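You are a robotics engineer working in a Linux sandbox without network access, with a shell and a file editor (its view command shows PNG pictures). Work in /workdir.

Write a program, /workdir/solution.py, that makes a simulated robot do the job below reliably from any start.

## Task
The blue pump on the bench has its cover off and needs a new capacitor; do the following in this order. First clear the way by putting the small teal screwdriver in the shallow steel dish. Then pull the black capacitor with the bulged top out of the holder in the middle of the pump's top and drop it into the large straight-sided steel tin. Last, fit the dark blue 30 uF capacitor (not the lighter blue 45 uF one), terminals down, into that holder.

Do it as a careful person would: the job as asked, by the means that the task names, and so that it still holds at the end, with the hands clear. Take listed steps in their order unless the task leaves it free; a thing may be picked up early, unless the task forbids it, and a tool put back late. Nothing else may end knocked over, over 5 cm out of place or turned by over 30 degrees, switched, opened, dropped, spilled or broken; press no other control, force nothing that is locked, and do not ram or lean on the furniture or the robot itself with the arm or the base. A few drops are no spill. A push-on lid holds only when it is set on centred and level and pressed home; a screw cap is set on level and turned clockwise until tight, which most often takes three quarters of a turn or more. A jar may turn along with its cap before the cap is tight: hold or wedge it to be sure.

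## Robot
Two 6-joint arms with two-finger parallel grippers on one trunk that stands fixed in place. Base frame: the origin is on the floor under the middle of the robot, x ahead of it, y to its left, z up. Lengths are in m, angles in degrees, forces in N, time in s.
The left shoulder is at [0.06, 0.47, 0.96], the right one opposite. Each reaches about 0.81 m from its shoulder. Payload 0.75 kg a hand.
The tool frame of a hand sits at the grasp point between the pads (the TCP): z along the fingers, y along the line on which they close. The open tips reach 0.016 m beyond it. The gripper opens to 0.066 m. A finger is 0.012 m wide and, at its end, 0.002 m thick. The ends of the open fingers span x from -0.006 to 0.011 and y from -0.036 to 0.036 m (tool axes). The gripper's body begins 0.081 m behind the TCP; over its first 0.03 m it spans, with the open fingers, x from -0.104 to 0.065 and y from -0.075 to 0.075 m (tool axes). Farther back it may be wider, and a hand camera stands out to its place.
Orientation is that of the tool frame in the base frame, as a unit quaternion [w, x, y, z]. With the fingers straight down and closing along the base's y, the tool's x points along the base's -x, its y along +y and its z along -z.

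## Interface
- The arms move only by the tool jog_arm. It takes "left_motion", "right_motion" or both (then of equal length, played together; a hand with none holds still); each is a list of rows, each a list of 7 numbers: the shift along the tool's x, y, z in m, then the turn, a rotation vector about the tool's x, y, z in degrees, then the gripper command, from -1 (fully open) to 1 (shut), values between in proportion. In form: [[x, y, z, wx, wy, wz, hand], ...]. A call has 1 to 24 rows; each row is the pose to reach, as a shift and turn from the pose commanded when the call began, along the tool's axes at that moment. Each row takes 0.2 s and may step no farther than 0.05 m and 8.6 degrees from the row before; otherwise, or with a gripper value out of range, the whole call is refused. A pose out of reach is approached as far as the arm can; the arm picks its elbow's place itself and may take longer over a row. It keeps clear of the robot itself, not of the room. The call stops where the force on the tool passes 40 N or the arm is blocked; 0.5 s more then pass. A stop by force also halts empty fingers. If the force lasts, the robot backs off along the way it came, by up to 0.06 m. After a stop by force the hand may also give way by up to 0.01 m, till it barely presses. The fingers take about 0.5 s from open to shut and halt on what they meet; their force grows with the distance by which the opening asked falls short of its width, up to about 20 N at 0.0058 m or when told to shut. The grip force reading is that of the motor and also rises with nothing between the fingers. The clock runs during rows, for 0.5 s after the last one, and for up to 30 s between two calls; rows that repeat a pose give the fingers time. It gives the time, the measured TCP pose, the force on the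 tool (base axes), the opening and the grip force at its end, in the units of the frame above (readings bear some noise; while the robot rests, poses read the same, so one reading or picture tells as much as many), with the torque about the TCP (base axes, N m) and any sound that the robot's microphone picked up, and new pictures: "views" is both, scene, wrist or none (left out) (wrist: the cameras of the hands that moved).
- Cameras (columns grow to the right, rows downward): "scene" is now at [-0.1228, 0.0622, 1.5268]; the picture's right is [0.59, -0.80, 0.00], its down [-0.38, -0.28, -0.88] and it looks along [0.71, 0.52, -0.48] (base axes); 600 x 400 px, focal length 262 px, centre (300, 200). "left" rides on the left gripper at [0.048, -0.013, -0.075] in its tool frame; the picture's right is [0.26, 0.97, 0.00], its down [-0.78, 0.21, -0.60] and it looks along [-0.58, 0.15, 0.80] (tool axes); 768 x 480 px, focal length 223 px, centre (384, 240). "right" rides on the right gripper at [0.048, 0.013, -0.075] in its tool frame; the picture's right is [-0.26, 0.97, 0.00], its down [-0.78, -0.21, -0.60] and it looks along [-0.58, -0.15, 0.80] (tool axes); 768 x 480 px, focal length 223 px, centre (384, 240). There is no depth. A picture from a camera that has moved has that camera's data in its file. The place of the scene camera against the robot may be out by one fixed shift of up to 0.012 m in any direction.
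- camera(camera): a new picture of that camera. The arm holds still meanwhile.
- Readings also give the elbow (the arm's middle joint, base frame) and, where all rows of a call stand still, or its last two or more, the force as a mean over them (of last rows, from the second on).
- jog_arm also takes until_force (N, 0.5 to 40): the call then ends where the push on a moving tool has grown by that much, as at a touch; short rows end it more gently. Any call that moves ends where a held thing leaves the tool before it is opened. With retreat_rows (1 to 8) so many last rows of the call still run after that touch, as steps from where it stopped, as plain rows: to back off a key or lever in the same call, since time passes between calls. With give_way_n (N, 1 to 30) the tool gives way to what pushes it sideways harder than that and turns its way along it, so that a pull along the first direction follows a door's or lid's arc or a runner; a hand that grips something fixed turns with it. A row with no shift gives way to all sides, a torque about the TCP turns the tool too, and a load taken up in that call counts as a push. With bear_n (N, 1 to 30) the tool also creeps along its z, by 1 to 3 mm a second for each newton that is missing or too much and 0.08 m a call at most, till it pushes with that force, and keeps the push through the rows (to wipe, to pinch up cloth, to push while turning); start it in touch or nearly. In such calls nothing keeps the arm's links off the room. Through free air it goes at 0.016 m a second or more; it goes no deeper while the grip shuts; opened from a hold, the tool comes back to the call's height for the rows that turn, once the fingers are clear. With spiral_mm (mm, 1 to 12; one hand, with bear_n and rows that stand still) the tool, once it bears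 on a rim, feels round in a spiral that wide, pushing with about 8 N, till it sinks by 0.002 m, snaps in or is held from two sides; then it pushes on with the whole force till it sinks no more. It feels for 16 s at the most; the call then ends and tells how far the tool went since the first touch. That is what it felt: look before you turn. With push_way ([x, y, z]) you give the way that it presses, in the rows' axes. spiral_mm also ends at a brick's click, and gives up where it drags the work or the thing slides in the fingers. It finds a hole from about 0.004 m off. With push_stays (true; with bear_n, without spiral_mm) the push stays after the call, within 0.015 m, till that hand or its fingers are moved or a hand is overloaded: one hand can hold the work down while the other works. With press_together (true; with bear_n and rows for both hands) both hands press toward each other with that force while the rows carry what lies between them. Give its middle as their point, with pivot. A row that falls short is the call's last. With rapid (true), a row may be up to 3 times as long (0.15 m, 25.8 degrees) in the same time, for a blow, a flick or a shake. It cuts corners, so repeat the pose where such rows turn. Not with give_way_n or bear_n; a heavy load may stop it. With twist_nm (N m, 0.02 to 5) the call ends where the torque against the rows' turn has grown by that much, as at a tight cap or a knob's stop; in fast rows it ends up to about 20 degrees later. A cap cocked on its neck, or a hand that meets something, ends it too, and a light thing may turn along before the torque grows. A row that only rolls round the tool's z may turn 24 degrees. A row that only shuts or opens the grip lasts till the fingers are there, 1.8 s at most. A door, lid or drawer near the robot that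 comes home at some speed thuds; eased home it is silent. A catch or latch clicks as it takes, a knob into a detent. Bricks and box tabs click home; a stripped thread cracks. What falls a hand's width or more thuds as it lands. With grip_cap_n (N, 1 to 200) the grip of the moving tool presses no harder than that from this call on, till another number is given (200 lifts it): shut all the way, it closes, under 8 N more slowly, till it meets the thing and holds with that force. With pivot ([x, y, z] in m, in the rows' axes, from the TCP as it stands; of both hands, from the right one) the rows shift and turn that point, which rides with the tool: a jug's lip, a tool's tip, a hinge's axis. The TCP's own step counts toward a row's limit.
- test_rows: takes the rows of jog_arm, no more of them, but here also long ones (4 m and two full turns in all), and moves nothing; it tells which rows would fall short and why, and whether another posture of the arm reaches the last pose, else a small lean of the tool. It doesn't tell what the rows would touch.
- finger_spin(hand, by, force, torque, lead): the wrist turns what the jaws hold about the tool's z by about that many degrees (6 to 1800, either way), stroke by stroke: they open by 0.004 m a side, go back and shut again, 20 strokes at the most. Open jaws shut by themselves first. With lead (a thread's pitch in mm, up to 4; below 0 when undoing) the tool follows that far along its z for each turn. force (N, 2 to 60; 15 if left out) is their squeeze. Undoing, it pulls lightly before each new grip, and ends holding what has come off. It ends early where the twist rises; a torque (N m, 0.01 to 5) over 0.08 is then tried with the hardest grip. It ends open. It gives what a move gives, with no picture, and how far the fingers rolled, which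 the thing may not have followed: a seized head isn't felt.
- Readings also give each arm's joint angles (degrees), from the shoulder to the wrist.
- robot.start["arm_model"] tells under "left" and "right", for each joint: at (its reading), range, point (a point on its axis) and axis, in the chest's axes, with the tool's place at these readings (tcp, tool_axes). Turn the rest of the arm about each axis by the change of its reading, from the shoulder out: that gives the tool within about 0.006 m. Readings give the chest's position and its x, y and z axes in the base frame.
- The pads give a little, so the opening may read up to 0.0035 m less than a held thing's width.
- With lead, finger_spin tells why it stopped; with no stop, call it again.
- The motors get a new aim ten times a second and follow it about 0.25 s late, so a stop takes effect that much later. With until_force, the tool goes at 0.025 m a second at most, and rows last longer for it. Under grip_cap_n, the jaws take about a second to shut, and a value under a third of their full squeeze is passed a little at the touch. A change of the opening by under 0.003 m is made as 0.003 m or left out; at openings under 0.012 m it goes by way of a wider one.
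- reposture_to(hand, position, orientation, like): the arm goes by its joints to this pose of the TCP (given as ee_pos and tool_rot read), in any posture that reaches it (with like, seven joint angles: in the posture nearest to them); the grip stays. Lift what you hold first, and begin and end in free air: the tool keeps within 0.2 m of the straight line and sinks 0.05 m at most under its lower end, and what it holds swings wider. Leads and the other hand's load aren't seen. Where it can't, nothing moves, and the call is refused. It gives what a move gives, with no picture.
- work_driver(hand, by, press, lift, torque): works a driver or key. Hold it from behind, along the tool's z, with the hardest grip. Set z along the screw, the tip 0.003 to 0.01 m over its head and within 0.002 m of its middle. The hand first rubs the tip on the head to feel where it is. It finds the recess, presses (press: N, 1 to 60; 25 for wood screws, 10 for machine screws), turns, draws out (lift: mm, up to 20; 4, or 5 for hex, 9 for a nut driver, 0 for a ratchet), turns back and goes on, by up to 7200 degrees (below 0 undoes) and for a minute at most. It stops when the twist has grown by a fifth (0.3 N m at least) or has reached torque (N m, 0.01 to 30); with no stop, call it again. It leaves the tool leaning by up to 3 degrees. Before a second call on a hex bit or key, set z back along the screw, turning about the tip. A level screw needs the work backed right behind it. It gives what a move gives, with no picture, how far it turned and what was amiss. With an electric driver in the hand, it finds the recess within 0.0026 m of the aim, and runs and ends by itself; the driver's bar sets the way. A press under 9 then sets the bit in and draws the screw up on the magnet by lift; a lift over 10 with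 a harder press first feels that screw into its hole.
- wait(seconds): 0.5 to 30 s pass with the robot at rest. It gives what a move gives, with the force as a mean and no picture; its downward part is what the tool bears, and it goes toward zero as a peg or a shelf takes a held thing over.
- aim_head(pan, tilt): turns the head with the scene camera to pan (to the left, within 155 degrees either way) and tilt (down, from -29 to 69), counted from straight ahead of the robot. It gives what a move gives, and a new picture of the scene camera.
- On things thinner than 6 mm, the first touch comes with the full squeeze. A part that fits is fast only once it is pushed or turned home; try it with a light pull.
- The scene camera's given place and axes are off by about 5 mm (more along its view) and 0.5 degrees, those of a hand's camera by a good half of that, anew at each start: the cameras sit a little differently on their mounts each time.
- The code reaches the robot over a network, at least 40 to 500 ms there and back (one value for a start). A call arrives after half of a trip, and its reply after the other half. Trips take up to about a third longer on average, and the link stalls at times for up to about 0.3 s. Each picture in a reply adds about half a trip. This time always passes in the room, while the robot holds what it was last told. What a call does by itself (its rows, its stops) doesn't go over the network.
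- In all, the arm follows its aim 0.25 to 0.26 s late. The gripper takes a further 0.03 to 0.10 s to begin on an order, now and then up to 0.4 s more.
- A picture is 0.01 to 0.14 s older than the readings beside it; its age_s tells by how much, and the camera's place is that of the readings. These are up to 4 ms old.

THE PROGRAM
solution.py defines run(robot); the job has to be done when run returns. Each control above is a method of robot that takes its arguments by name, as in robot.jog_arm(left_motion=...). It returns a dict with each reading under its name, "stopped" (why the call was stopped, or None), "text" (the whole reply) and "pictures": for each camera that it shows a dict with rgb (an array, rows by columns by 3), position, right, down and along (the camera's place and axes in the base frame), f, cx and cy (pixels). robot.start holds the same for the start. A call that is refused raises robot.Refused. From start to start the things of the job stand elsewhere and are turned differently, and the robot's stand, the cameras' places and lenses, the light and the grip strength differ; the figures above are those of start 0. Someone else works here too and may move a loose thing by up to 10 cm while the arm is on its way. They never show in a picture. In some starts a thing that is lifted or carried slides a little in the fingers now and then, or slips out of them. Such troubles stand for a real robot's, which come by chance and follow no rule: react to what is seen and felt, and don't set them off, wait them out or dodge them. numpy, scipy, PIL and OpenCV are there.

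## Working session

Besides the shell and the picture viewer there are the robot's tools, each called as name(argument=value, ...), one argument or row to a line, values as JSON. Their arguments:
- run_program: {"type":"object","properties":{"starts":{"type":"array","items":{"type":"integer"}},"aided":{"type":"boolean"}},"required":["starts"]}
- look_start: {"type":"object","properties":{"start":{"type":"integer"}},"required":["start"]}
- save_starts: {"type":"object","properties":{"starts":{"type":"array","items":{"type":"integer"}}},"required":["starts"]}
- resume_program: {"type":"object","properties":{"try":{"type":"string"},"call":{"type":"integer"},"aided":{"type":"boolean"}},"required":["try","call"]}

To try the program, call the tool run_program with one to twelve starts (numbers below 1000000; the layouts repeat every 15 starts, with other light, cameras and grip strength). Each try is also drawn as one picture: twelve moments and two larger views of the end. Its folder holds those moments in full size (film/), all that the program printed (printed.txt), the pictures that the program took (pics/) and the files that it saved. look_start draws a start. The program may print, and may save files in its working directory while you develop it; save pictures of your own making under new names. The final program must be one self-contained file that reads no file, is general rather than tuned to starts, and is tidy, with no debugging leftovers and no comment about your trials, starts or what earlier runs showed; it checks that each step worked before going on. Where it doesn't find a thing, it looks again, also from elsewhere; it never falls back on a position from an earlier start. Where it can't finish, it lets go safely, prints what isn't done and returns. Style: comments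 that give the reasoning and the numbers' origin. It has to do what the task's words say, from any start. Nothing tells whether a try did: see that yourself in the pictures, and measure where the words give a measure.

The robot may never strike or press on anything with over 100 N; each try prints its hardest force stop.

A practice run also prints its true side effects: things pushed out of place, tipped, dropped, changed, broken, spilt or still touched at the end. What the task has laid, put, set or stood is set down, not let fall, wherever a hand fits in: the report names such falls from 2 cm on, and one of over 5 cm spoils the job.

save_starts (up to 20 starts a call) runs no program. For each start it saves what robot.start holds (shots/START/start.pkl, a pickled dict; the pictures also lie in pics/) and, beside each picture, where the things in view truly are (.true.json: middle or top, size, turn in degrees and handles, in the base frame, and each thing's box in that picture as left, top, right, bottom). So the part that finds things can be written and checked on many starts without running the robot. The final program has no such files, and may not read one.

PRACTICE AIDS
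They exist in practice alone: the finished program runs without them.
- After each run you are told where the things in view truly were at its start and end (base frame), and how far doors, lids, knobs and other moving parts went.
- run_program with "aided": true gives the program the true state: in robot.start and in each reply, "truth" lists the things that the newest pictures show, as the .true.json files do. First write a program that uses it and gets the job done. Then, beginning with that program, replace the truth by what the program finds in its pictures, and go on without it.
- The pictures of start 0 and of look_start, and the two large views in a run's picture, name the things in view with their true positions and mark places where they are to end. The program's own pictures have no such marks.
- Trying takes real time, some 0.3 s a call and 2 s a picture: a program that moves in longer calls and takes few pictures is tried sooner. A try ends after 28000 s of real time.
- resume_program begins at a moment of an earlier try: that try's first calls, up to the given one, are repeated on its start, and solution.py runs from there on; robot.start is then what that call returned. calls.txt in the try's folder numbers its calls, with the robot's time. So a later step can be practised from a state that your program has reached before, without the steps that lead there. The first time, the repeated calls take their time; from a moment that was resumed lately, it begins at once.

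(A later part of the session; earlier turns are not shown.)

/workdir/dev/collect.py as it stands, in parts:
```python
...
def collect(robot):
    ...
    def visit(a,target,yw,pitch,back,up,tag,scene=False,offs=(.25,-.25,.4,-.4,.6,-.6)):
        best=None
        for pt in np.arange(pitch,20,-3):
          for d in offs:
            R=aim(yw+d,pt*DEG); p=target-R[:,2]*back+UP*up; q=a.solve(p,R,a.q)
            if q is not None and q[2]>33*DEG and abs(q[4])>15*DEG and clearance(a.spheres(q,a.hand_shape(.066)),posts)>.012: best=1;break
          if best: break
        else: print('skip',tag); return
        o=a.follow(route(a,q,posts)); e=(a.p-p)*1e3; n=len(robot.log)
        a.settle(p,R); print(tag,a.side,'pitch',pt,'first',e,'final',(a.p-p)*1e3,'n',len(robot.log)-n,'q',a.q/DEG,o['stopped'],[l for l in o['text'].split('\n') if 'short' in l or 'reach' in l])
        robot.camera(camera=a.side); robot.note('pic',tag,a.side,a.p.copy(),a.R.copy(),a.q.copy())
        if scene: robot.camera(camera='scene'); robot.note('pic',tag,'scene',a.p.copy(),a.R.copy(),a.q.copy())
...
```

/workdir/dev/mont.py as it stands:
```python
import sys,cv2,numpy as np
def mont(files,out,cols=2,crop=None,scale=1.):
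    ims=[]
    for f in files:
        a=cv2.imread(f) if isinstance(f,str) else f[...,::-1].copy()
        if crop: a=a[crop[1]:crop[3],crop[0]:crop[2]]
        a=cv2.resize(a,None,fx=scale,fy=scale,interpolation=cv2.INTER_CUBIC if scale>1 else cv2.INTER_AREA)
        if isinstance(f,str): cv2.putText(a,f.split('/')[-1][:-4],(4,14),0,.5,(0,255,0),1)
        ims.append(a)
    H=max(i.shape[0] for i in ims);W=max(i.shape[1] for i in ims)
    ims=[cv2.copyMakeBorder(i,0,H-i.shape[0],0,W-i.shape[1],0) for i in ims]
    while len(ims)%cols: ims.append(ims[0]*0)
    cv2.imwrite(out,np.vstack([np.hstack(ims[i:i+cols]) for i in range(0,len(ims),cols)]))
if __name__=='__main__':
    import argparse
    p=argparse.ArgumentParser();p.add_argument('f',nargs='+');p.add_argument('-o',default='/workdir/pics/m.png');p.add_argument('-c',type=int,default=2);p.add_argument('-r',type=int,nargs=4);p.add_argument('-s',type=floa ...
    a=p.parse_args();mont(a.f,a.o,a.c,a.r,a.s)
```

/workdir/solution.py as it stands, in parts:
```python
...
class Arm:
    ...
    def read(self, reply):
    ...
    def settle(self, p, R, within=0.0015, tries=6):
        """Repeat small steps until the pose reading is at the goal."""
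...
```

run_program(
  starts=[2,5],
  aided=true,
)

```text
start 2: the program ran to its end; ended at 76 s after 51 calls; force stops 0; side effects: none; picture: runs/007_start2/film.png
truly, at the start (base frame, m): small screwdriver middle [0.475, 0.121, 1.1], turned 180.0 degrees; nut dish middle [0.385, -0.02, 0.801], turned 90.0 degrees; bulged capacitor middle [0.52, 0.17, 1.094], turned 130.0 degrees; scrap tin middle [0.388, -0.198, 0.825], turned 20.0 degrees; new dark blue thirty microfarad capacitor middle [0.566, -0.114, 0.822], turned 161.0 degrees; vice jaw middle [0.42, -0.605, 0.85], slid to 0.0 (shut 0.0, open 0.08); blue pump cord middle [0.569, 0.35, 0.897]; vice screw bar middle [0.42, -0.68, 0.826], turned to -0.0 degrees (shut 0.0, open 200.0); blue submersible pump middle [0.522, 0.209, 0.947], turned 90.0 degrees
truly, at the end (base frame, m): small screwdriver middle [0.475, 0.121, 1.1], turned 180.0 degrees; nut dish middle [0.385, -0.02, 0.801], turned 90.0 degrees; bulged capacitor middle [0.52, 0.17, 1.094], turned 130.0 degrees; scrap tin middle [0.388, -0.198, 0.825], turned 20.0 degrees; new dark blue thirty microfarad capacitor middle [0.566, -0.114, 0.822], turned 161.0 degrees; blue rag middle [0.566, -0.241, 0.783], its own corners [[0.624, -0.296, 0.781], [0.626, -0.29, 0.783], [0.622, -0.29, 0.784], [0.62, -0.294, 0.786]], 27% lying open; grey used capacitor middle [0.7, -0.14, 0.822], turned 0.0 degrees; bearing housing middle [0.71, -0.32, 0.79], turned 90.0 degrees; new blue forty-five microfarad capacitor middle [0.7, -0.05, 0.822], turned 0.0 degrees; blue pump cord middle [0.569, 0.35, 0.897]; vice jaw middle [0.42, -0.605, 0.85], slid to 0.0 (shut 0.0, open 0.08); blue submersible pump middle [0.522, 0.209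, 0.947], turned 90.0 degrees; new yellow eight microfarad capacitor middle [0.79, -0.23, 0.822], turned 0.0 degrees; blue pump impeller middle [0.52, 0.17, 0.807], turned to 0.0 degrees (shut 0.0, open 360.0); new white thirty microfarad capacitor middle [0.79, -0.14, 0.822], turned 0.0 degrees
truly, parts that move: vice jaw slides from 0 (shut) to 80 (open) mm: 0 at the start, 0 to 0 on the way, 0 at the end; vice screw bar turns from 0 (shut) to 200 (open) degrees: -0 at the start, -0 to -0 on the way, -0 at the end; blue pump impeller turns from 0 (shut) to 360 (open) degrees: 0 at the start, 0 to 0 on the way, 0 at the end; inner race of the new bearing turns from 0 (shut) to 360 (open) degrees: -0 at the start, -0 to -0 on the way, -0 at the end
far left pitch 40 first [-1.78 -1.29 -1.28] final [-0.08 -1.09  0.32] n 1 q [-42.98  -1.82  71.5   20.07  64.26 155.55] None []
near left pitch 38 first [ 1.   -0.7   1.92] final [ 0.2   1.1  -0.08] n 3 q [-40.87   1.08  79.69  22.56  51.77 151.45] None []
driver left pitch 45 first [-0.32 -1.1  -0.08] final [-0.32 -1.1  -0.08] n 0 q [-52.35  17.58  60.13  35.62  73.83 126.61] None []
hover left pitch 35 first [ 2.   0.  -0.9] final [ 0.   0.7 -0.2] n 1 q [-38.96   6.87  75.09  22.66  47.18 152.25] None []
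dishfar left pitch 50 first [-0.33 -0.13  4.3 ] final [-0.03 -0.23  0.4 ] n 4 q [-63.33  14.27 100.6   28.02  30.04 138.41] None []
dishnear left pitch 45 first [-0.93 -1.88  3.52] final [ 0.07  0.02 -0.78] n 5 q [-62.16  26.63 100.76  56.41  17.04 110.18] None []
capfar right pitch 50 first [ 0.48 -0.05 -0.5 ] final [ 0.48 -0.05 -0.5 ] n 0 q [ 28.9   16.81  86.57  19.88  40.71 148.31] None []
capnear right pitch 45 first [0.98 1.4  2.62] final [-0.02  0.1  -1.18] n 4 q [ 29.84  26.53  89.76  34.97  24.63 133.51] None []
tinfar right pitch 50 first [ 0.87 -0.59  3.5 ] final [ 0.87 -0.29 -0.8 ] n 2 q [ 28.46 -19.41 125.5   25.2   39.89 140.34] None []
tinnear right pitch 45 first [1.42 0.49 3.72] final [ 0.42  0.39 -0.88] n 1 q [ 30.69  -7.1  133.2   56.33  19.49 108.34] None []

start 5: the program ran to its end; ended at 74 s after 47 calls; force stops 0; side effects: none; picture: runs/007_start5/film.png
truly, at the start (base frame, m): small screwdriver middle [0.321, 0.775, 1.1], turned -135.0 degrees; nut dish middle [0.344, 0.594, 0.801], turned -47.0 degrees; bulged capacitor middle [0.318, 0.841, 1.094], turned 175.0 degrees; scrap tin middle [0.522, 0.502, 0.825], turned -53.0 degrees; new dark blue thirty microfarad capacitor middle [0.503, 0.655, 0.822], turned 116.0 degrees; blue submersible pump middle [0.292, 0.87, 0.947], turned 135.0 degrees; blue pump cord middle [0.226, 1.003, 0.897]; blue pump plug middle [0.005, 1.065, 0.95], turned 135.0 degrees
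truly, at the end (base frame, m): nut dish middle [0.344, 0.594, 0.801], turned -47.0 degrees; bulged capacitor middle [0.318, 0.841, 1.094], turned 175.0 degrees; scrap tin middle [0.522, 0.502, 0.825], turned -53.0 degrees; new dark blue thirty microfarad capacitor middle [0.503, 0.655, 0.822], turned 116.0 degrees; blue rag middle [0.641, 0.584, 0.783], its own corners [[0.722, 0.586, 0.781], [0.719, 0.591, 0.783], [0.716, 0.588, 0.784], [0.717, 0.584, 0.786]], 27% lying open; grey used capacitor middle [0.665, 0.75, 0.822], turned 45.0 degrees; new blue forty-five microfarad capacitor middle [0.601, 0.813, 0.822], turned 45.0 degrees; bearing housing middle [0.799, 0.629, 0.79], turned 135.0 degrees; vice jaw middle [0.796, 0.222, 0.85], slid to 0.0 (shut 0.0, open 0.08); blue submersible pump middle [0.292, 0.87, 0.947], turned 135.0 degrees; new yellow eight microfarad capacitor middle [0.792, 0.75, 0.822], turned 45.0 degrees; new white thirty microfarad capacitor middle [0.728, 0.813, 0.822], turned 45.0 degrees; new white thirty microfarad capacitor middle [0.665, 0.877, 0.822], turned 45.0 degrees
truly, parts that move: blue pump impeller turns from 0 (shut) to 360 (open) degrees: 0 at the start, 0 to 0 on the way, 0 at the end; inner race of the new bearing turns from 0 (shut) to 360 (open) degrees: -0 at the start, -0 to -0 on the way, -0 at the end; vice jaw slides from 0 (shut) to 80 (open) mm: 0 at the start, 0 to 0 on the way, 0 at the end
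far left pitch 40 first [-0.27 -0.55 -0.88] final [-0.27 -0.55 -0.88] n 0 q [ 41.16 -19.8   89.73  23.56  65.88 150.73] None []
near left pitch 38 first [ 2.2  -0.2   0.42] final [-1.   -0.2  -0.58] n 2 q [ 44.75 -17.24  99.1   24.83  51.72 148.27] None []
driver left pitch 39 first [0.17 0.17 0.13] final [0.17 0.17 0.13] n 0 q [  52.23  -22.45  109.83   -8.19   42.02 -169.38] None []
hover left pitch 35 first [1.6 0.1 0.2] final [-0.2 -0.3  0.8] n 3 q [ 47.4  -11.93  96.74  25.62  45.02 148.32] None []
dishfar left pitch 50 first [0.01 3.7  3.3 ] final [-0.09  0.4   1.1 ] n 4 q [  2.59 -39.36 152.93  37.43  37.78 120.17] None []
dishnear left pitch 45 first [ 0.91 -1.32  0.72] final [0.21 1.28 0.22] n 1 q [  8.12 -15.22 159.87 104.01  21.14  52.97] None []
capfar left pitch 50 first [-2.66 -1.52 -4.  ] final [ 0.24  0.28 -0.2 ] n 1 q [ 13.41  -8.02 118.62  26.83  35.04 138.81] None []
capnear left pitch 45 first [ 2.79 -0.98  1.82] final [-0.01  0.52 -0.68] n 1 q [ 15.2    4.46 123.72  60.28  17.6  105.29] None []
tinfar left pitch 50 first [-0.77  2.18 -2.7 ] final [-0.17  0.58 -0.2 ] n 3 q [ -5.63 -12.63 119.35  24.68  38.36 141.56] None []
tinnear left pitch 45 first [-0.35 -0.92 -0.18] final [-0.35 -0.92 -0.18] n 0 q [ -4.25  -0.82 125.6   52.34  20.14 112.82] None []
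```

```bash
cd /workdir; python3 dev/mont.py $(ls runs/007_start2/pics/*{left,right}.png | grep -v /000_ | sort) -o pics/m.png -c 3 -s 0.8;  python3 dev/mont.py $(ls runs/007_start5/pics/*{left,right}.png | grep -v /000_ | sort) -o pics/m2.png -c 3 -s 0.8
```

```text
(no output)
```

View /workdir/pics/m.png

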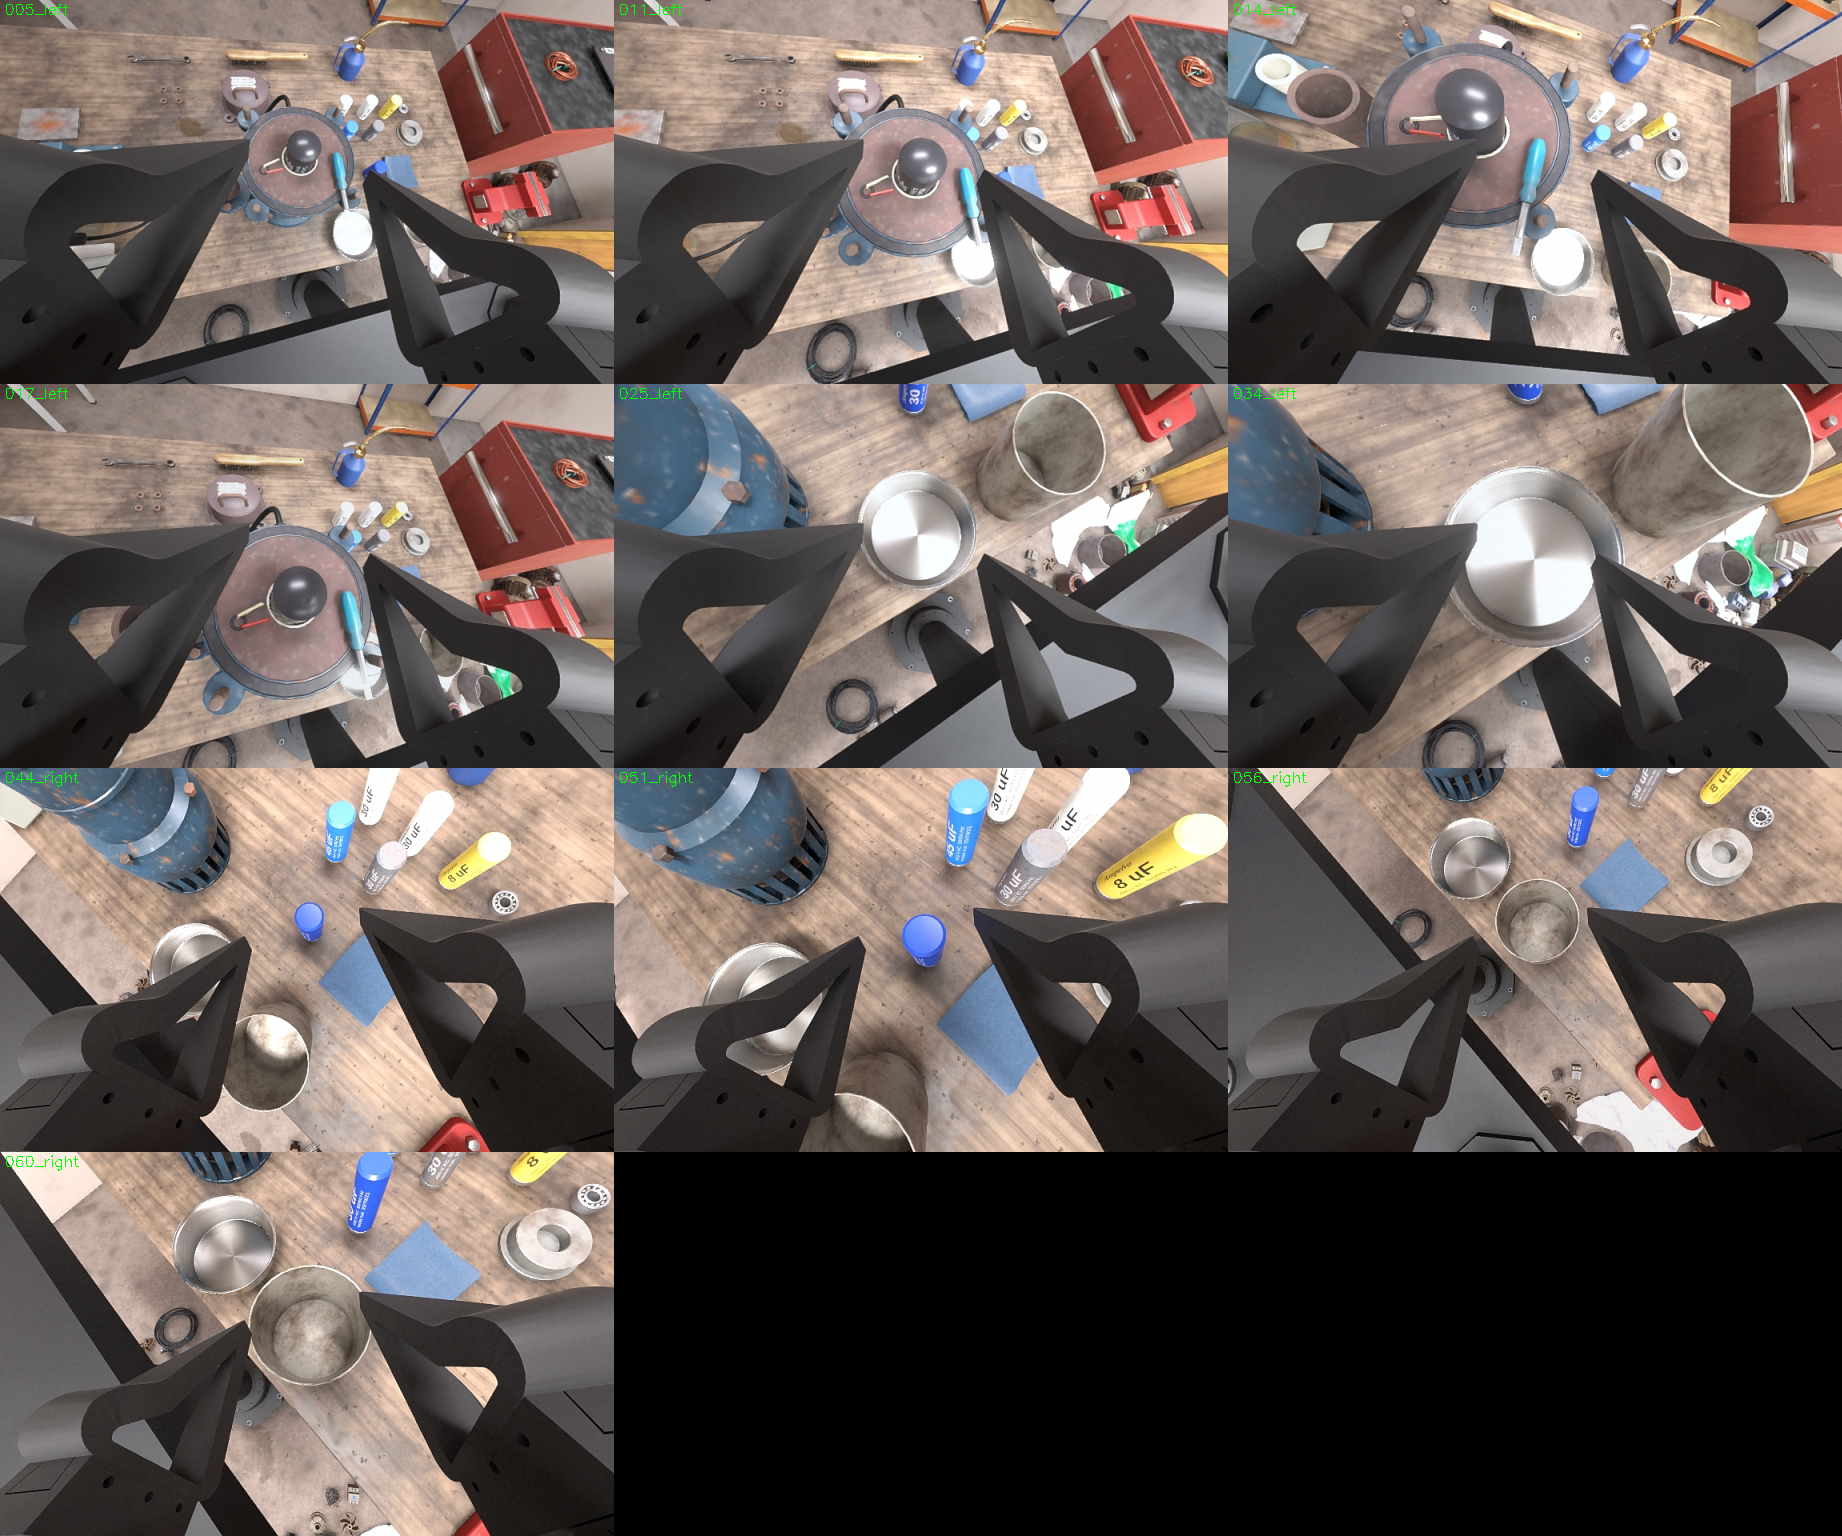

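```bash
cd /workdir; df -h . | tail -1; python3 - <<'E'
s=open('dev/collect.py').read()
s=s.replace("a.settle(p,R); print(tag,","a.settle(p,R); print(file=open('trace.txt','a'),*(tag,").replace("or 'reach' in l])\n","or 'reach' in l]))\n")
open('dev/collect.py','w').write(s)
E
cat parts/[0-3]*.py dev/collect.py > solution.py; python3 -c "import solution"
```

```text
/dev/vda        252G  1.7G   80G   3% /
```

run_program(
  starts=[1,14,19,30,33,38,42,51],
  aided=true,
)

```text
start 1: the program ran to its end; ended at 76 s after 71 calls; force stops 0; side effects: none; picture: runs/008_start1/film.png
truly, at the start (base frame, m): small screwdriver middle [0.475, 0.021, 1.1], turned 180.0 degrees; nut dish middle [0.379, -0.133, 0.801], turned 3.0 degrees; bulged capacitor middle [0.52, 0.07, 1.094], turned 130.0 degrees; scrap tin middle [0.406, -0.333, 0.825], turned -50.0 degrees; new dark blue thirty microfarad capacitor middle [0.556, -0.172, 0.822], turned 130.0 degrees; vice jaw middle [0.42, -0.705, 0.85], slid to 0.0 (shut 0.0, open 0.08); blue pump cord middle [0.569, 0.25, 0.897]
truly, at the end (base frame, m): small screwdriver middle [0.475, 0.021, 1.1], turned 180.0 degrees; nut dish middle [0.383, -0.076, 0.801], turned 2.0 degrees; bulged capacitor middle [0.52, 0.07, 1.094], turned 130.0 degrees; scrap tin middle [0.406, -0.333, 0.825], turned -50.0 degrees; new dark blue thirty microfarad capacitor middle [0.556, -0.172, 0.822], turned 130.0 degrees; blue rag middle [0.566, -0.341, 0.783], its own corners [[0.624, -0.396, 0.781], [0.626, -0.39, 0.783], [0.622, -0.39, 0.784], [0.62, -0.394, 0.786]], 27% lying open; grey used capacitor middle [0.7, -0.24, 0.822], turned 0.0 degrees; vice jaw middle [0.42, -0.705, 0.85], slid to 0.0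 (shut 0.0, open 0.08); bearing housing middle [0.71, -0.42, 0.79], turned 90.0 degrees; oil jug middle [0.502, 0.55, 0.838], turned 90.0 degrees; new blue forty-five microfarad capacitor middle [0.7, -0.15, 0.822], turned 0.0 degrees; new yellow eight microfarad capacitor middle [0.79, -0.33, 0.822], turned 0.0 degrees; blue pump cord middle [0.569, 0.25, 0.897]; new white thirty microfarad capacitor middle [0.79, -0.24, 0.822], turned 0.0 degrees; vice screw bar middle [0.42, -0.78, 0.826], turned to -0.0 degrees (shut 0.0, open 200.0)
truly, parts that move: vice jaw slides from 0 (shut) to 80 (open) mm: 0 at the start, 0 to 0 on the way, 0 at the end; blue pump impeller turns from 0 (shut) to 360 (open) degrees: 0 at the start, 0 to 0 on the way, 0 at the end; inner race of the new bearing turns from 0 (shut) to 360 (open) degrees: -0 at the start, -0 to -0 on the way, -0 at the end; vice screw bar turns from 0 (shut) to 200 (open) degrees: -0 at the start, -0 to -0 on the way, -0 at the end

start 14: the program ran to its end; ended at 95 s after 68 calls; force stops 0; side effects: none; picture: runs/008_start14/film.png
truly, at the start (base frame, m): small screwdriver middle [0.525, -0.029, 1.1], turned 180.0 degrees; nut dish middle [0.444, -0.159, 0.801], turned 179.0 degrees; bulged capacitor middle [0.57, 0.02, 1.094], turned 130.0 degrees; scrap tin middle [0.458, -0.349, 0.825], turned 105.0 degrees; new dark blue thirty microfarad capacitor middle [0.586, -0.268, 0.822], turned -76.0 degrees
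truly, at the end (base frame, m): small screwdriver middle [0.525, -0.029, 1.1], turned 180.0 degrees; nut dish middle [0.444, -0.159, 0.801], turned 179.0 degrees; bulged capacitor middle [0.57, 0.02, 1.094], turned 130.0 degrees; scrap tin middle [0.458, -0.349, 0.825], turned 105.0 degrees; new dark blue thirty microfarad capacitor middle [0.586, -0.268, 0.822], turned -76.0 degrees; blue rag middle [0.616, -0.391, 0.783], its own corners [[0.674, -0.446, 0.781], [0.676, -0.44, 0.783], [0.672, -0.44, 0.784], [0.67, -0.444, 0.786]], 27% lying open; grey used capacitor middle [0.75, -0.29, 0.822], turned 0.0 degrees; bearing housing middle [0.76, -0.47, 0.79], turned 90.0 degrees; new blue forty-five microfarad capacitor middle [0.75, -0.2, 0.822], turned 0.0 degrees; vice jaw middle [0.47, -0.755, 0.85], slid to 0.0 (shut 0.0, open 0.08); oil jug middle [0.552, 0.5, 0.838], turned 90.0 degrees; new yellow eight microfarad capacitor middle [0.84, -0.38, 0.822], turned 0.0 degrees; new white thirty microfarad capacitor middle [0.84, -0.29, 0.822], turned 0.0 degrees; blue submersible pump middle [0.572, 0.059, 0.947], turned 90.0 degrees; blue pump impeller middle [0.57, 0.02, 0.807], turned to 0.0 degrees (shut 0.0, open 360.0)
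truly, parts that move: blue pump impeller turns from 0 (shut) to 360 (open) degrees: 0 at the start, 0 to 0 on the way, 0 at the end; inner race of the new bearing turns from 0 (shut) to 360 (open) degrees: -0 at the start, -0 to -0 on the way, -0 at the end; vice jaw slides from 0 (shut) to 80 (open) mm: 0 at the start, 0 to 0 on the way, 0 at the end

start 19: the program crashed; ended at 35 s after 30 calls; force stops 0; side effects: none; picture: runs/008_start19/film.png
truly, at the start (base frame, m): small screwdriver middle [0.525, 0.221, 1.1], turned 180.0 degrees; nut dish middle [0.435, 0.08, 0.801], turned 90.0 degrees; bulged capacitor middle [0.57, 0.27, 1.094], turned 130.0 degrees; scrap tin middle [0.476, -0.132, 0.825], turned -96.0 degrees; new dark blue thirty microfarad capacitor middle [0.575, 0.133, 0.822], turned 116.0 degrees; vice jaw middle [0.47, -0.505, 0.85], slid to 0.0 (shut 0.0, open 0.08); vice screw bar middle [0.47, -0.58, 0.826], turned to -0.0 degrees (shut 0.0, open 200.0); blue submersible pump middle [0.572, 0.309, 0.947], turned 90.0 degrees; blue pump cord middle [0.619, 0.45, 0.897]
truly, at the end (base frame, m): small screwdriver middle [0.525, 0.221, 1.1], turned 180.0 degrees; nut dish middle [0.435, 0.08, 0.801], turned 90.0 degrees; bulged capacitor middle [0.57, 0.27, 1.094], turned 130.0 degrees; scrap tin middle [0.476, -0.132, 0.825], turned -96.0 degrees; new dark blue thirty microfarad capacitor middle [0.575, 0.133, 0.822], turned 116.0 degrees; blue submersible pump middle [0.572, 0.309, 0.947], turned 90.0 degrees; blue pump impeller middle [0.57, 0.27, 0.807], turned to 0.0 degrees (shut 0.0, open 360.0); new blue forty-five microfarad capacitor middle [0.75, 0.05, 0.822], turned 0.0 degrees; grey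 used capacitor middle [0.75, -0.04, 0.822], turned 0.0 degrees; vice jaw middle [0.47, -0.505, 0.85], slid to 0.0 (shut 0.0, open 0.08); blue pump cord middle [0.619, 0.45, 0.897]; blue rag middle [0.616, -0.141, 0.783], its own corners [[0.674, -0.196, 0.781], [0.676, -0.19, 0.783], [0.672, -0.19, 0.784], [0.67, -0.194, 0.786]], 27% lying open; vice screw bar middle [0.47, -0.58, 0.826], turned to -0.0 degrees (shut 0.0, open 200.0); new white thirty microfarad capacitor middle [0.84, 0.05, 0.822], turned 0.0 degrees; new white thirty microfarad capacitor middle [0.84, -0.04, 0.822], turned 0.0 degrees
truly, parts that move: vice jaw slides from 0 (shut) to 80 (open) mm: 0 at the start, 0 to 0 on the way, 0 at the end; vice screw bar turns from 0 (shut) to 200 (open) degrees: -0 at the start, -0 to -0 on the way, -0 at the end; blue pump impeller turns from 0 (shut) to 360 (open) degrees: 0 at the start, 0 to 0 on the way, 0 at the end
skip capnear
Traceback (most recent call last):
  File "solution.py", line 316, in run
    try: collect(robot)
         ~~~~~~~^^^^^^^
  File "solution.py", line 350, in collect
    if a is not L and np.abs(L.q-L.home).max()>.1: L.follow(route(L,L.home,posts))
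                                                            ~~~~~^^^^^^^^^^^^^^^^
  File "solution.py", line 309, in route
    raise Trouble("no free way for the arm")
<run_path>.Trouble: no free way for the arm

start 30: the program ran to its end; ended at 68 s after 49 calls; force stops 0; side effects: none; picture: runs/008_start30/film.png
truly, at the start (base frame, m): small screwdriver middle [0.321, 0.775, 1.1], turned -135.0 degrees; nut dish middle [0.375, 0.585, 0.801], turned -53.0 degrees; bulged capacitor middle [0.318, 0.841, 1.094], turned 175.0 degrees; scrap tin middle [0.53, 0.479, 0.825], turned -46.0 degrees; new dark blue thirty microfarad capacitor middle [0.532, 0.788, 0.822], turned -93.0 degrees; blue submersible pump middle [0.292, 0.87, 0.947], turned 135.0 degrees; blue pump cord middle [0.226, 1.003, 0.897]; blue pump plug middle [0.005, 1.065, 0.95], turned 135.0 degrees
truly, at the end (base frame, m): nut dish middle [0.375, 0.585, 0.801], turned -53.0 degrees; bulged capacitor middle [0.318, 0.841, 1.094], turned 175.0 degrees; scrap tin middle [0.53, 0.479, 0.825], turned -46.0 degrees; new dark blue thirty microfarad capacitor middle [0.532, 0.788, 0.822], turned -93.0 degrees; blue rag middle [0.641, 0.584, 0.783], its own corners [[0.722, 0.586, 0.781], [0.719, 0.591, 0.783], [0.716, 0.588, 0.784], [0.717, 0.584, 0.786]], 27% lying open; grey used capacitor middle [0.665, 0.75, 0.822], turned 45.0 degrees; bearing housing middle [0.799, 0.629, 0.79], turned 135.0 degrees; new blue forty-five microfarad capacitor middle [0.601, 0.813, 0.822], turned 45.0 degrees; vice jaw middle [0.796, 0.222, 0.85], slid to 0.0 (shut 0.0, open 0.08); new yellow eight microfarad capacitor middle [0.792, 0.75, 0.822], turned 45.0 degrees; new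 white thirty microfarad capacitor middle [0.728, 0.813, 0.822], turned 45.0 degrees; blue submersible pump middle [0.292, 0.87, 0.947], turned 135.0 degrees
truly, parts that move: blue pump impeller turns from 0 (shut) to 360 (open) degrees: 0 at the start, 0 to 0 on the way, 0 at the end; inner race of the new bearing turns from 0 (shut) to 360 (open) degrees: -0 at the start, -0 to -0 on the way, -0 at the end; vice jaw slides from 0 (shut) to 80 (open) mm: 0 at the start, 0 to 0 on the way, 0 at the end

start 33: the program ran to its end; ended at 69 s after 60 calls; force stops 0; side effects: none; picture: runs/008_start33/film.png
truly, at the start (base frame, m): small screwdriver middle [0.475, 0.021, 1.1], turned 180.0 degrees; nut dish middle [0.365, -0.116, 0.801], turned -84.0 degrees; bulged capacitor middle [0.52, 0.07, 1.094], turned 130.0 degrees; scrap tin middle [0.403, -0.315, 0.825], turned 131.0 degrees; new dark blue thirty microfarad capacitor middle [0.567, -0.152, 0.822], turned 26.0 degrees; vice jaw middle [0.42, -0.705, 0.85], slid to 0.0 (shut 0.0, open 0.08); blue pump cord middle [0.569, 0.25, 0.897]
truly, at the end (base frame, m): small screwdriver middle [0.475, 0.021, 1.1], turned 180.0 degrees; nut dish middle [0.365, -0.116, 0.801], turned -84.0 degrees; bulged capacitor middle [0.52, 0.07, 1.094], turned 130.0 degrees; scrap tin middle [0.403, -0.315, 0.825], turned 131.0 degrees; new dark blue thirty microfarad capacitor middle [0.567, -0.152, 0.822], turned 26.0 degrees; blue rag middle [0.566, -0.341, 0.783], its own corners [[0.624, -0.396, 0.781], [0.626, -0.39, 0.783], [0.622, -0.39, 0.784], [0.62, -0.394, 0.786]], 27% lying open; grey used capacitor middle [0.7, -0.24, 0.822], turned 0.0 degrees; bearing housing middle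 [0.71, -0.42, 0.79], turned 90.0 degrees; new blue forty-five microfarad capacitor middle [0.7, -0.15, 0.822], turned 0.0 degrees; vice jaw middle [0.42, -0.705, 0.85], slid to 0.0 (shut 0.0, open 0.08); new yellow eight microfarad capacitor middle [0.79, -0.33, 0.822], turned 0.0 degrees; blue pump cord middle [0.569, 0.25, 0.897]; new white thirty microfarad capacitor middle [0.79, -0.24, 0.822], turned 0.0 degrees; blue submersible pump middle [0.522, 0.109, 0.947], turned 90.0 degrees; blue pump impeller middle [0.52, 0.07, 0.807], turned to 0.0 degrees (shut 0.0, open 360.0)
truly, parts that move: vice jaw slides from 0 (shut) to 80 (open) mm: 0 at the start, 0 to 0 on the way, 0 at the end; blue pump impeller turns from 0 (shut) to 360 (open) degrees: 0 at the start, 0 to 0 on the way, 0 at the end; inner race of the new bearing turns from 0 (shut) to 360 (open) degrees: -0 at the start, -0 to -0 on the way, -0 at the end

start 38: the program ran to its end; ended at 73 s after 51 calls; force stops 0; side effects: none; picture: runs/008_start38/film.png
truly, at the start (base frame, m): small screwdriver middle [0.321, 0.775, 1.1], turned -135.0 degrees; nut dish middle [0.378, 0.617, 0.801], turned 61.0 degrees; bulged capacitor middle [0.318, 0.841, 1.094], turned 175.0 degrees; scrap tin middle [0.478, 0.453, 0.825], turned 165.0 degrees; new dark blue thirty microfarad capacitor middle [0.615, 0.694, 0.822], turned -110.0 degrees
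truly, at the end (base frame, m): small screwdriver middle [0.321, 0.775, 1.1], turned -135.0 degrees; nut dish middle [0.428, 0.608, 0.801], turned 60.0 degrees; bulged capacitor middle [0.318, 0.841, 1.094], turned 175.0 degrees; scrap tin middle [0.478, 0.453, 0.825], turned 165.0 degrees; new dark blue thirty microfarad capacitor middle [0.615, 0.694, 0.822], turned -110.0 degrees; blue rag middle [0.641, 0.584, 0.783], its own corners [[0.722, 0.586, 0.781], [0.719, 0.591, 0.783], [0.716, 0.588, 0.784], [0.717, 0.584, 0.786]], 27% lying open; grey used capacitor middle [0.665, 0.75, 0.822], turned 45.0 degrees; new blue forty-five microfarad capacitor middle [0.601, 0.813, 0.822], turned 45.0 degrees; vice jaw middle [0.796, 0.222, 0.85], slid to 0.0 (shut 0.0, open 0.08); bearing housing middle [0.799, 0.629, 0.79], turned 135.0 degrees; blue submersible pump middle [0.292, 0.87, 0.947], turned 135.0 degrees; blue pump impeller middle [0.318, 0.841, 0.807], turned to 0.0 degrees (shut 0.0, open 360.0)
truly, parts that move: blue pump impeller turns from 0 (shut) to 360 (open) degrees: 0 at the start, 0 to 0 on the way, 0 at the end; inner race of the new bearing turns from 0 (shut) to 360 (open) degrees: -0 at the start, -0 to -0 on the way, -0 at the end; vice jaw slides from 0 (shut) to 80 (open) mm: 0 at the start, 0 to 0 on the way, 0 at the end

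start 42: the program ran to its end; ended at 66 s after 58 calls; force stops 0; side effects: none; picture: runs/008_start42/film.png
truly, at the start (base frame, m): small screwdriver middle [0.475, 0.121, 1.1], turned 180.0 degrees; nut dish middle [0.393, -0.057, 0.801], turned 72.0 degrees; bulged capacitor middle [0.52, 0.17, 1.094], turned 130.0 degrees; scrap tin middle [0.421, -0.231, 0.825], turned 91.0 degrees; new dark blue thirty microfarad capacitor middle [0.541, -0.017, 0.822], turned 43.0 degrees; vice jaw middle [0.42, -0.605, 0.85], slid to 0.0 (shut 0.0, open 0.08); blue pump cord middle [0.569, 0.35, 0.897]; vice screw bar middle [0.42, -0.68, 0.826], turned to -0.0 degrees (shut 0.0, open 200.0); blue submersible pump middle [0.522, 0.209, 0.947], turned 90.0 degrees
truly, at the end (base frame, m): small screwdriver middle [0.475, 0.121, 1.1], turned 180.0 degrees; nut dish middle [0.447, -0.069, 0.801], turned 72.0 degrees; bulged capacitor middle [0.52, 0.17, 1.094], turned 130.0 degrees; scrap tin middle [0.421, -0.231, 0.825], turned 91.0 degrees; new dark blue thirty microfarad capacitor middle [0.541, -0.017, 0.822], turned 43.0 degrees; blue rag middle [0.566, -0.241, 0.783], its own corners [[0.624, -0.296, 0.781], [0.626, -0.29, 0.783], [0.622, -0.29, 0.784], [0.62, -0.294, 0.786]], 27% lying open; grey used capacitor middle [0.7, -0.14, 0.822], turned 0.0 degrees; bearing housing middle [0.71, -0.32, 0.79], turned 90.0 degrees; vice jaw middle [0.42, -0.605, 0.85], slid to 0.0 (shut 0.0, open 0.08); new blue forty-five microfarad capacitor middle [0.7, -0.05, 0.822], turned 0.0 degrees; blue pump cord middle [0.569, 0.35, 0.897]; new yellow eight microfarad capacitor middle [0.79, -0.23, 0.822], turned 0.0 degrees; new white thirty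 microfarad capacitor middle [0.79, -0.14, 0.822], turned 0.0 degrees; blue submersible pump middle [0.522, 0.209, 0.947], turned 90.0 degrees; new bearing middle [0.81, -0.32, 0.785], turned 90.0 degrees; vice screw bar middle [0.42, -0.68, 0.826], turned to -0.0 degrees (shut 0.0, open 200.0)
truly, parts that move: vice jaw slides from 0 (shut) to 80 (open) mm: 0 at the start, 0 to 0 on the way, 0 at the end; vice screw bar turns from 0 (shut) to 200 (open) degrees: -0 at the start, -0 to -0 on the way, -0 at the end; blue pump impeller turns from 0 (shut) to 360 (open) degrees: 0 at the start, 0 to 0 on the way, 0 at the end

start 51: the program ran to its end; ended at 57 s after 42 calls; force stops 0; side effects: none; picture: runs/008_start51/film.png
truly, at the start (base frame, m): small screwdriver middle [0.525, 0.171, 1.1], turned 180.0 degrees; nut dish middle [0.459, 0.029, 0.801], turned -93.0 degrees; bulged capacitor middle [0.57, 0.22, 1.094], turned 130.0 degrees; scrap tin middle [0.419, -0.146, 0.825], turned 70.0 degrees; new dark blue thirty microfarad capacitor middle [0.608, 0.075, 0.822], turned -82.0 degrees; vice jaw middle [0.47, -0.555, 0.85], slid to 0.0 (shut 0.0, open 0.08); vice screw bar middle [0.47, -0.63, 0.826], turned to -0.0 degrees (shut 0.0, open 200.0); blue pump cord middle [0.619, 0.4, 0.897]; blue submersible pump middle [0.572, 0.259, 0.947], turned 90.0 degrees
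truly, at the end (base frame, m): small screwdriver middle [0.525, 0.171, 1.1], turned 180.0 degrees; nut dish middle [0.459, 0.029, 0.801], turned -93.0 degrees; bulged capacitor middle [0.57, 0.22, 1.094], turned 130.0 degrees; scrap tin middle [0.419, -0.146, 0.825], turned 70.0 degrees; new dark blue thirty microfarad capacitor middle [0.608, 0.075, 0.822], turned -82.0 degrees; blue rag middle [0.616, -0.191, 0.783], its own corners [[0.674, -0.246, 0.781], [0.676, -0.24, 0.783], [0.672, -0.24, 0.784], [0.67, -0.244, 0.786]], 27% lying open; grey used capacitor middle [0.75, -0.09, 0.822], turned 0.0 degrees; bearing housing middle [0.76, -0.27, 0.79], turned 90.0 degrees; vice jaw middle [0.47, -0.555, 0.85], slid to 0.0 (shut 0.0, open 0.08); new blue forty-five microfarad capacitor middle [0.75, 0.0, 0.822], turned 0.0 degrees; blue pump cord middle [0.619, 0.4, 0.897]; blue submersible pump middle [0.572, 0.259, 0.947], turned 90.0 degrees; blue pump impeller middle [0.57, 0.22, 0.807], turned to 0.0 degrees (shut 0.0, open 360.0); new yellow eight microfarad capacitor middle [0.84, -0.18, 0.822], turned 0.0 degrees
truly, parts that move: vice jaw slides from 0 (shut) to 80 (open) mm: 0 at the start, 0 to 0 on the way, 0 at the end; vice screw bar turns from 0 (shut) to 200 (open) degrees: -0 at the start, -0 to -0 on the way, -0 at the end; blue pump impeller turns from 0 (shut) to 360 (open) degrees: 0 at the start, 0 to 0 on the way, 0 at the end
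skip capnear
```

```bash
cd /workdir; cat > dev/data.py <<'E'
import pickle,glob,os,numpy as np
def load(pattern='runs/00[78]_*'):
    out=[]
    for d in sorted(glob.glob('/workdir/'+pattern)):
        if not os.path.exists(d+'/r_log.pkl'): continue
        log=pickle.load(open(d+'/r_log.pkl','rb')); notes=pickle.load(open(d+'/r_notes.pkl','rb'))
        T={}; at={}
        for i,(n,kw,o) in enumerate(log):
            T=dict(T); T.update({t['name']:t for t in o.get('truth',[])}); at[i]=T
        T0=[n[2] for n in notes if n[1]=='truth'][0]
        for n in notes:
            if n[1]=='pic':
                i,_,tag,side,p,R,q=n
                out.append(dict(run=os.path.basename(d),tag=tag,side=side,pic=log[i][2]['pictures'][side],T={**T0,**at[i]},p=p,R=R,q=q,start=log[0][2]))
    return out
CAP='new dark blue thirty microfarad capacitor'
E
python3 - <<'E'
import sys; sys.path.insert(0,'/workdir')
from dev.data import *; from dev.mont import mont
D=load()
mont([d['pic']['rgb'] for d in D if d['tag']=='survey'],'/workdir/pics/m.png',3,None,1)
mont([d['pic']['rgb'] for d in D if d['tag']=='hover' and d['side']!='scene'],'/workdir/pics/m2.png',4,(200,100,560,420),1.3)
E
```

```text
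(no output)
```

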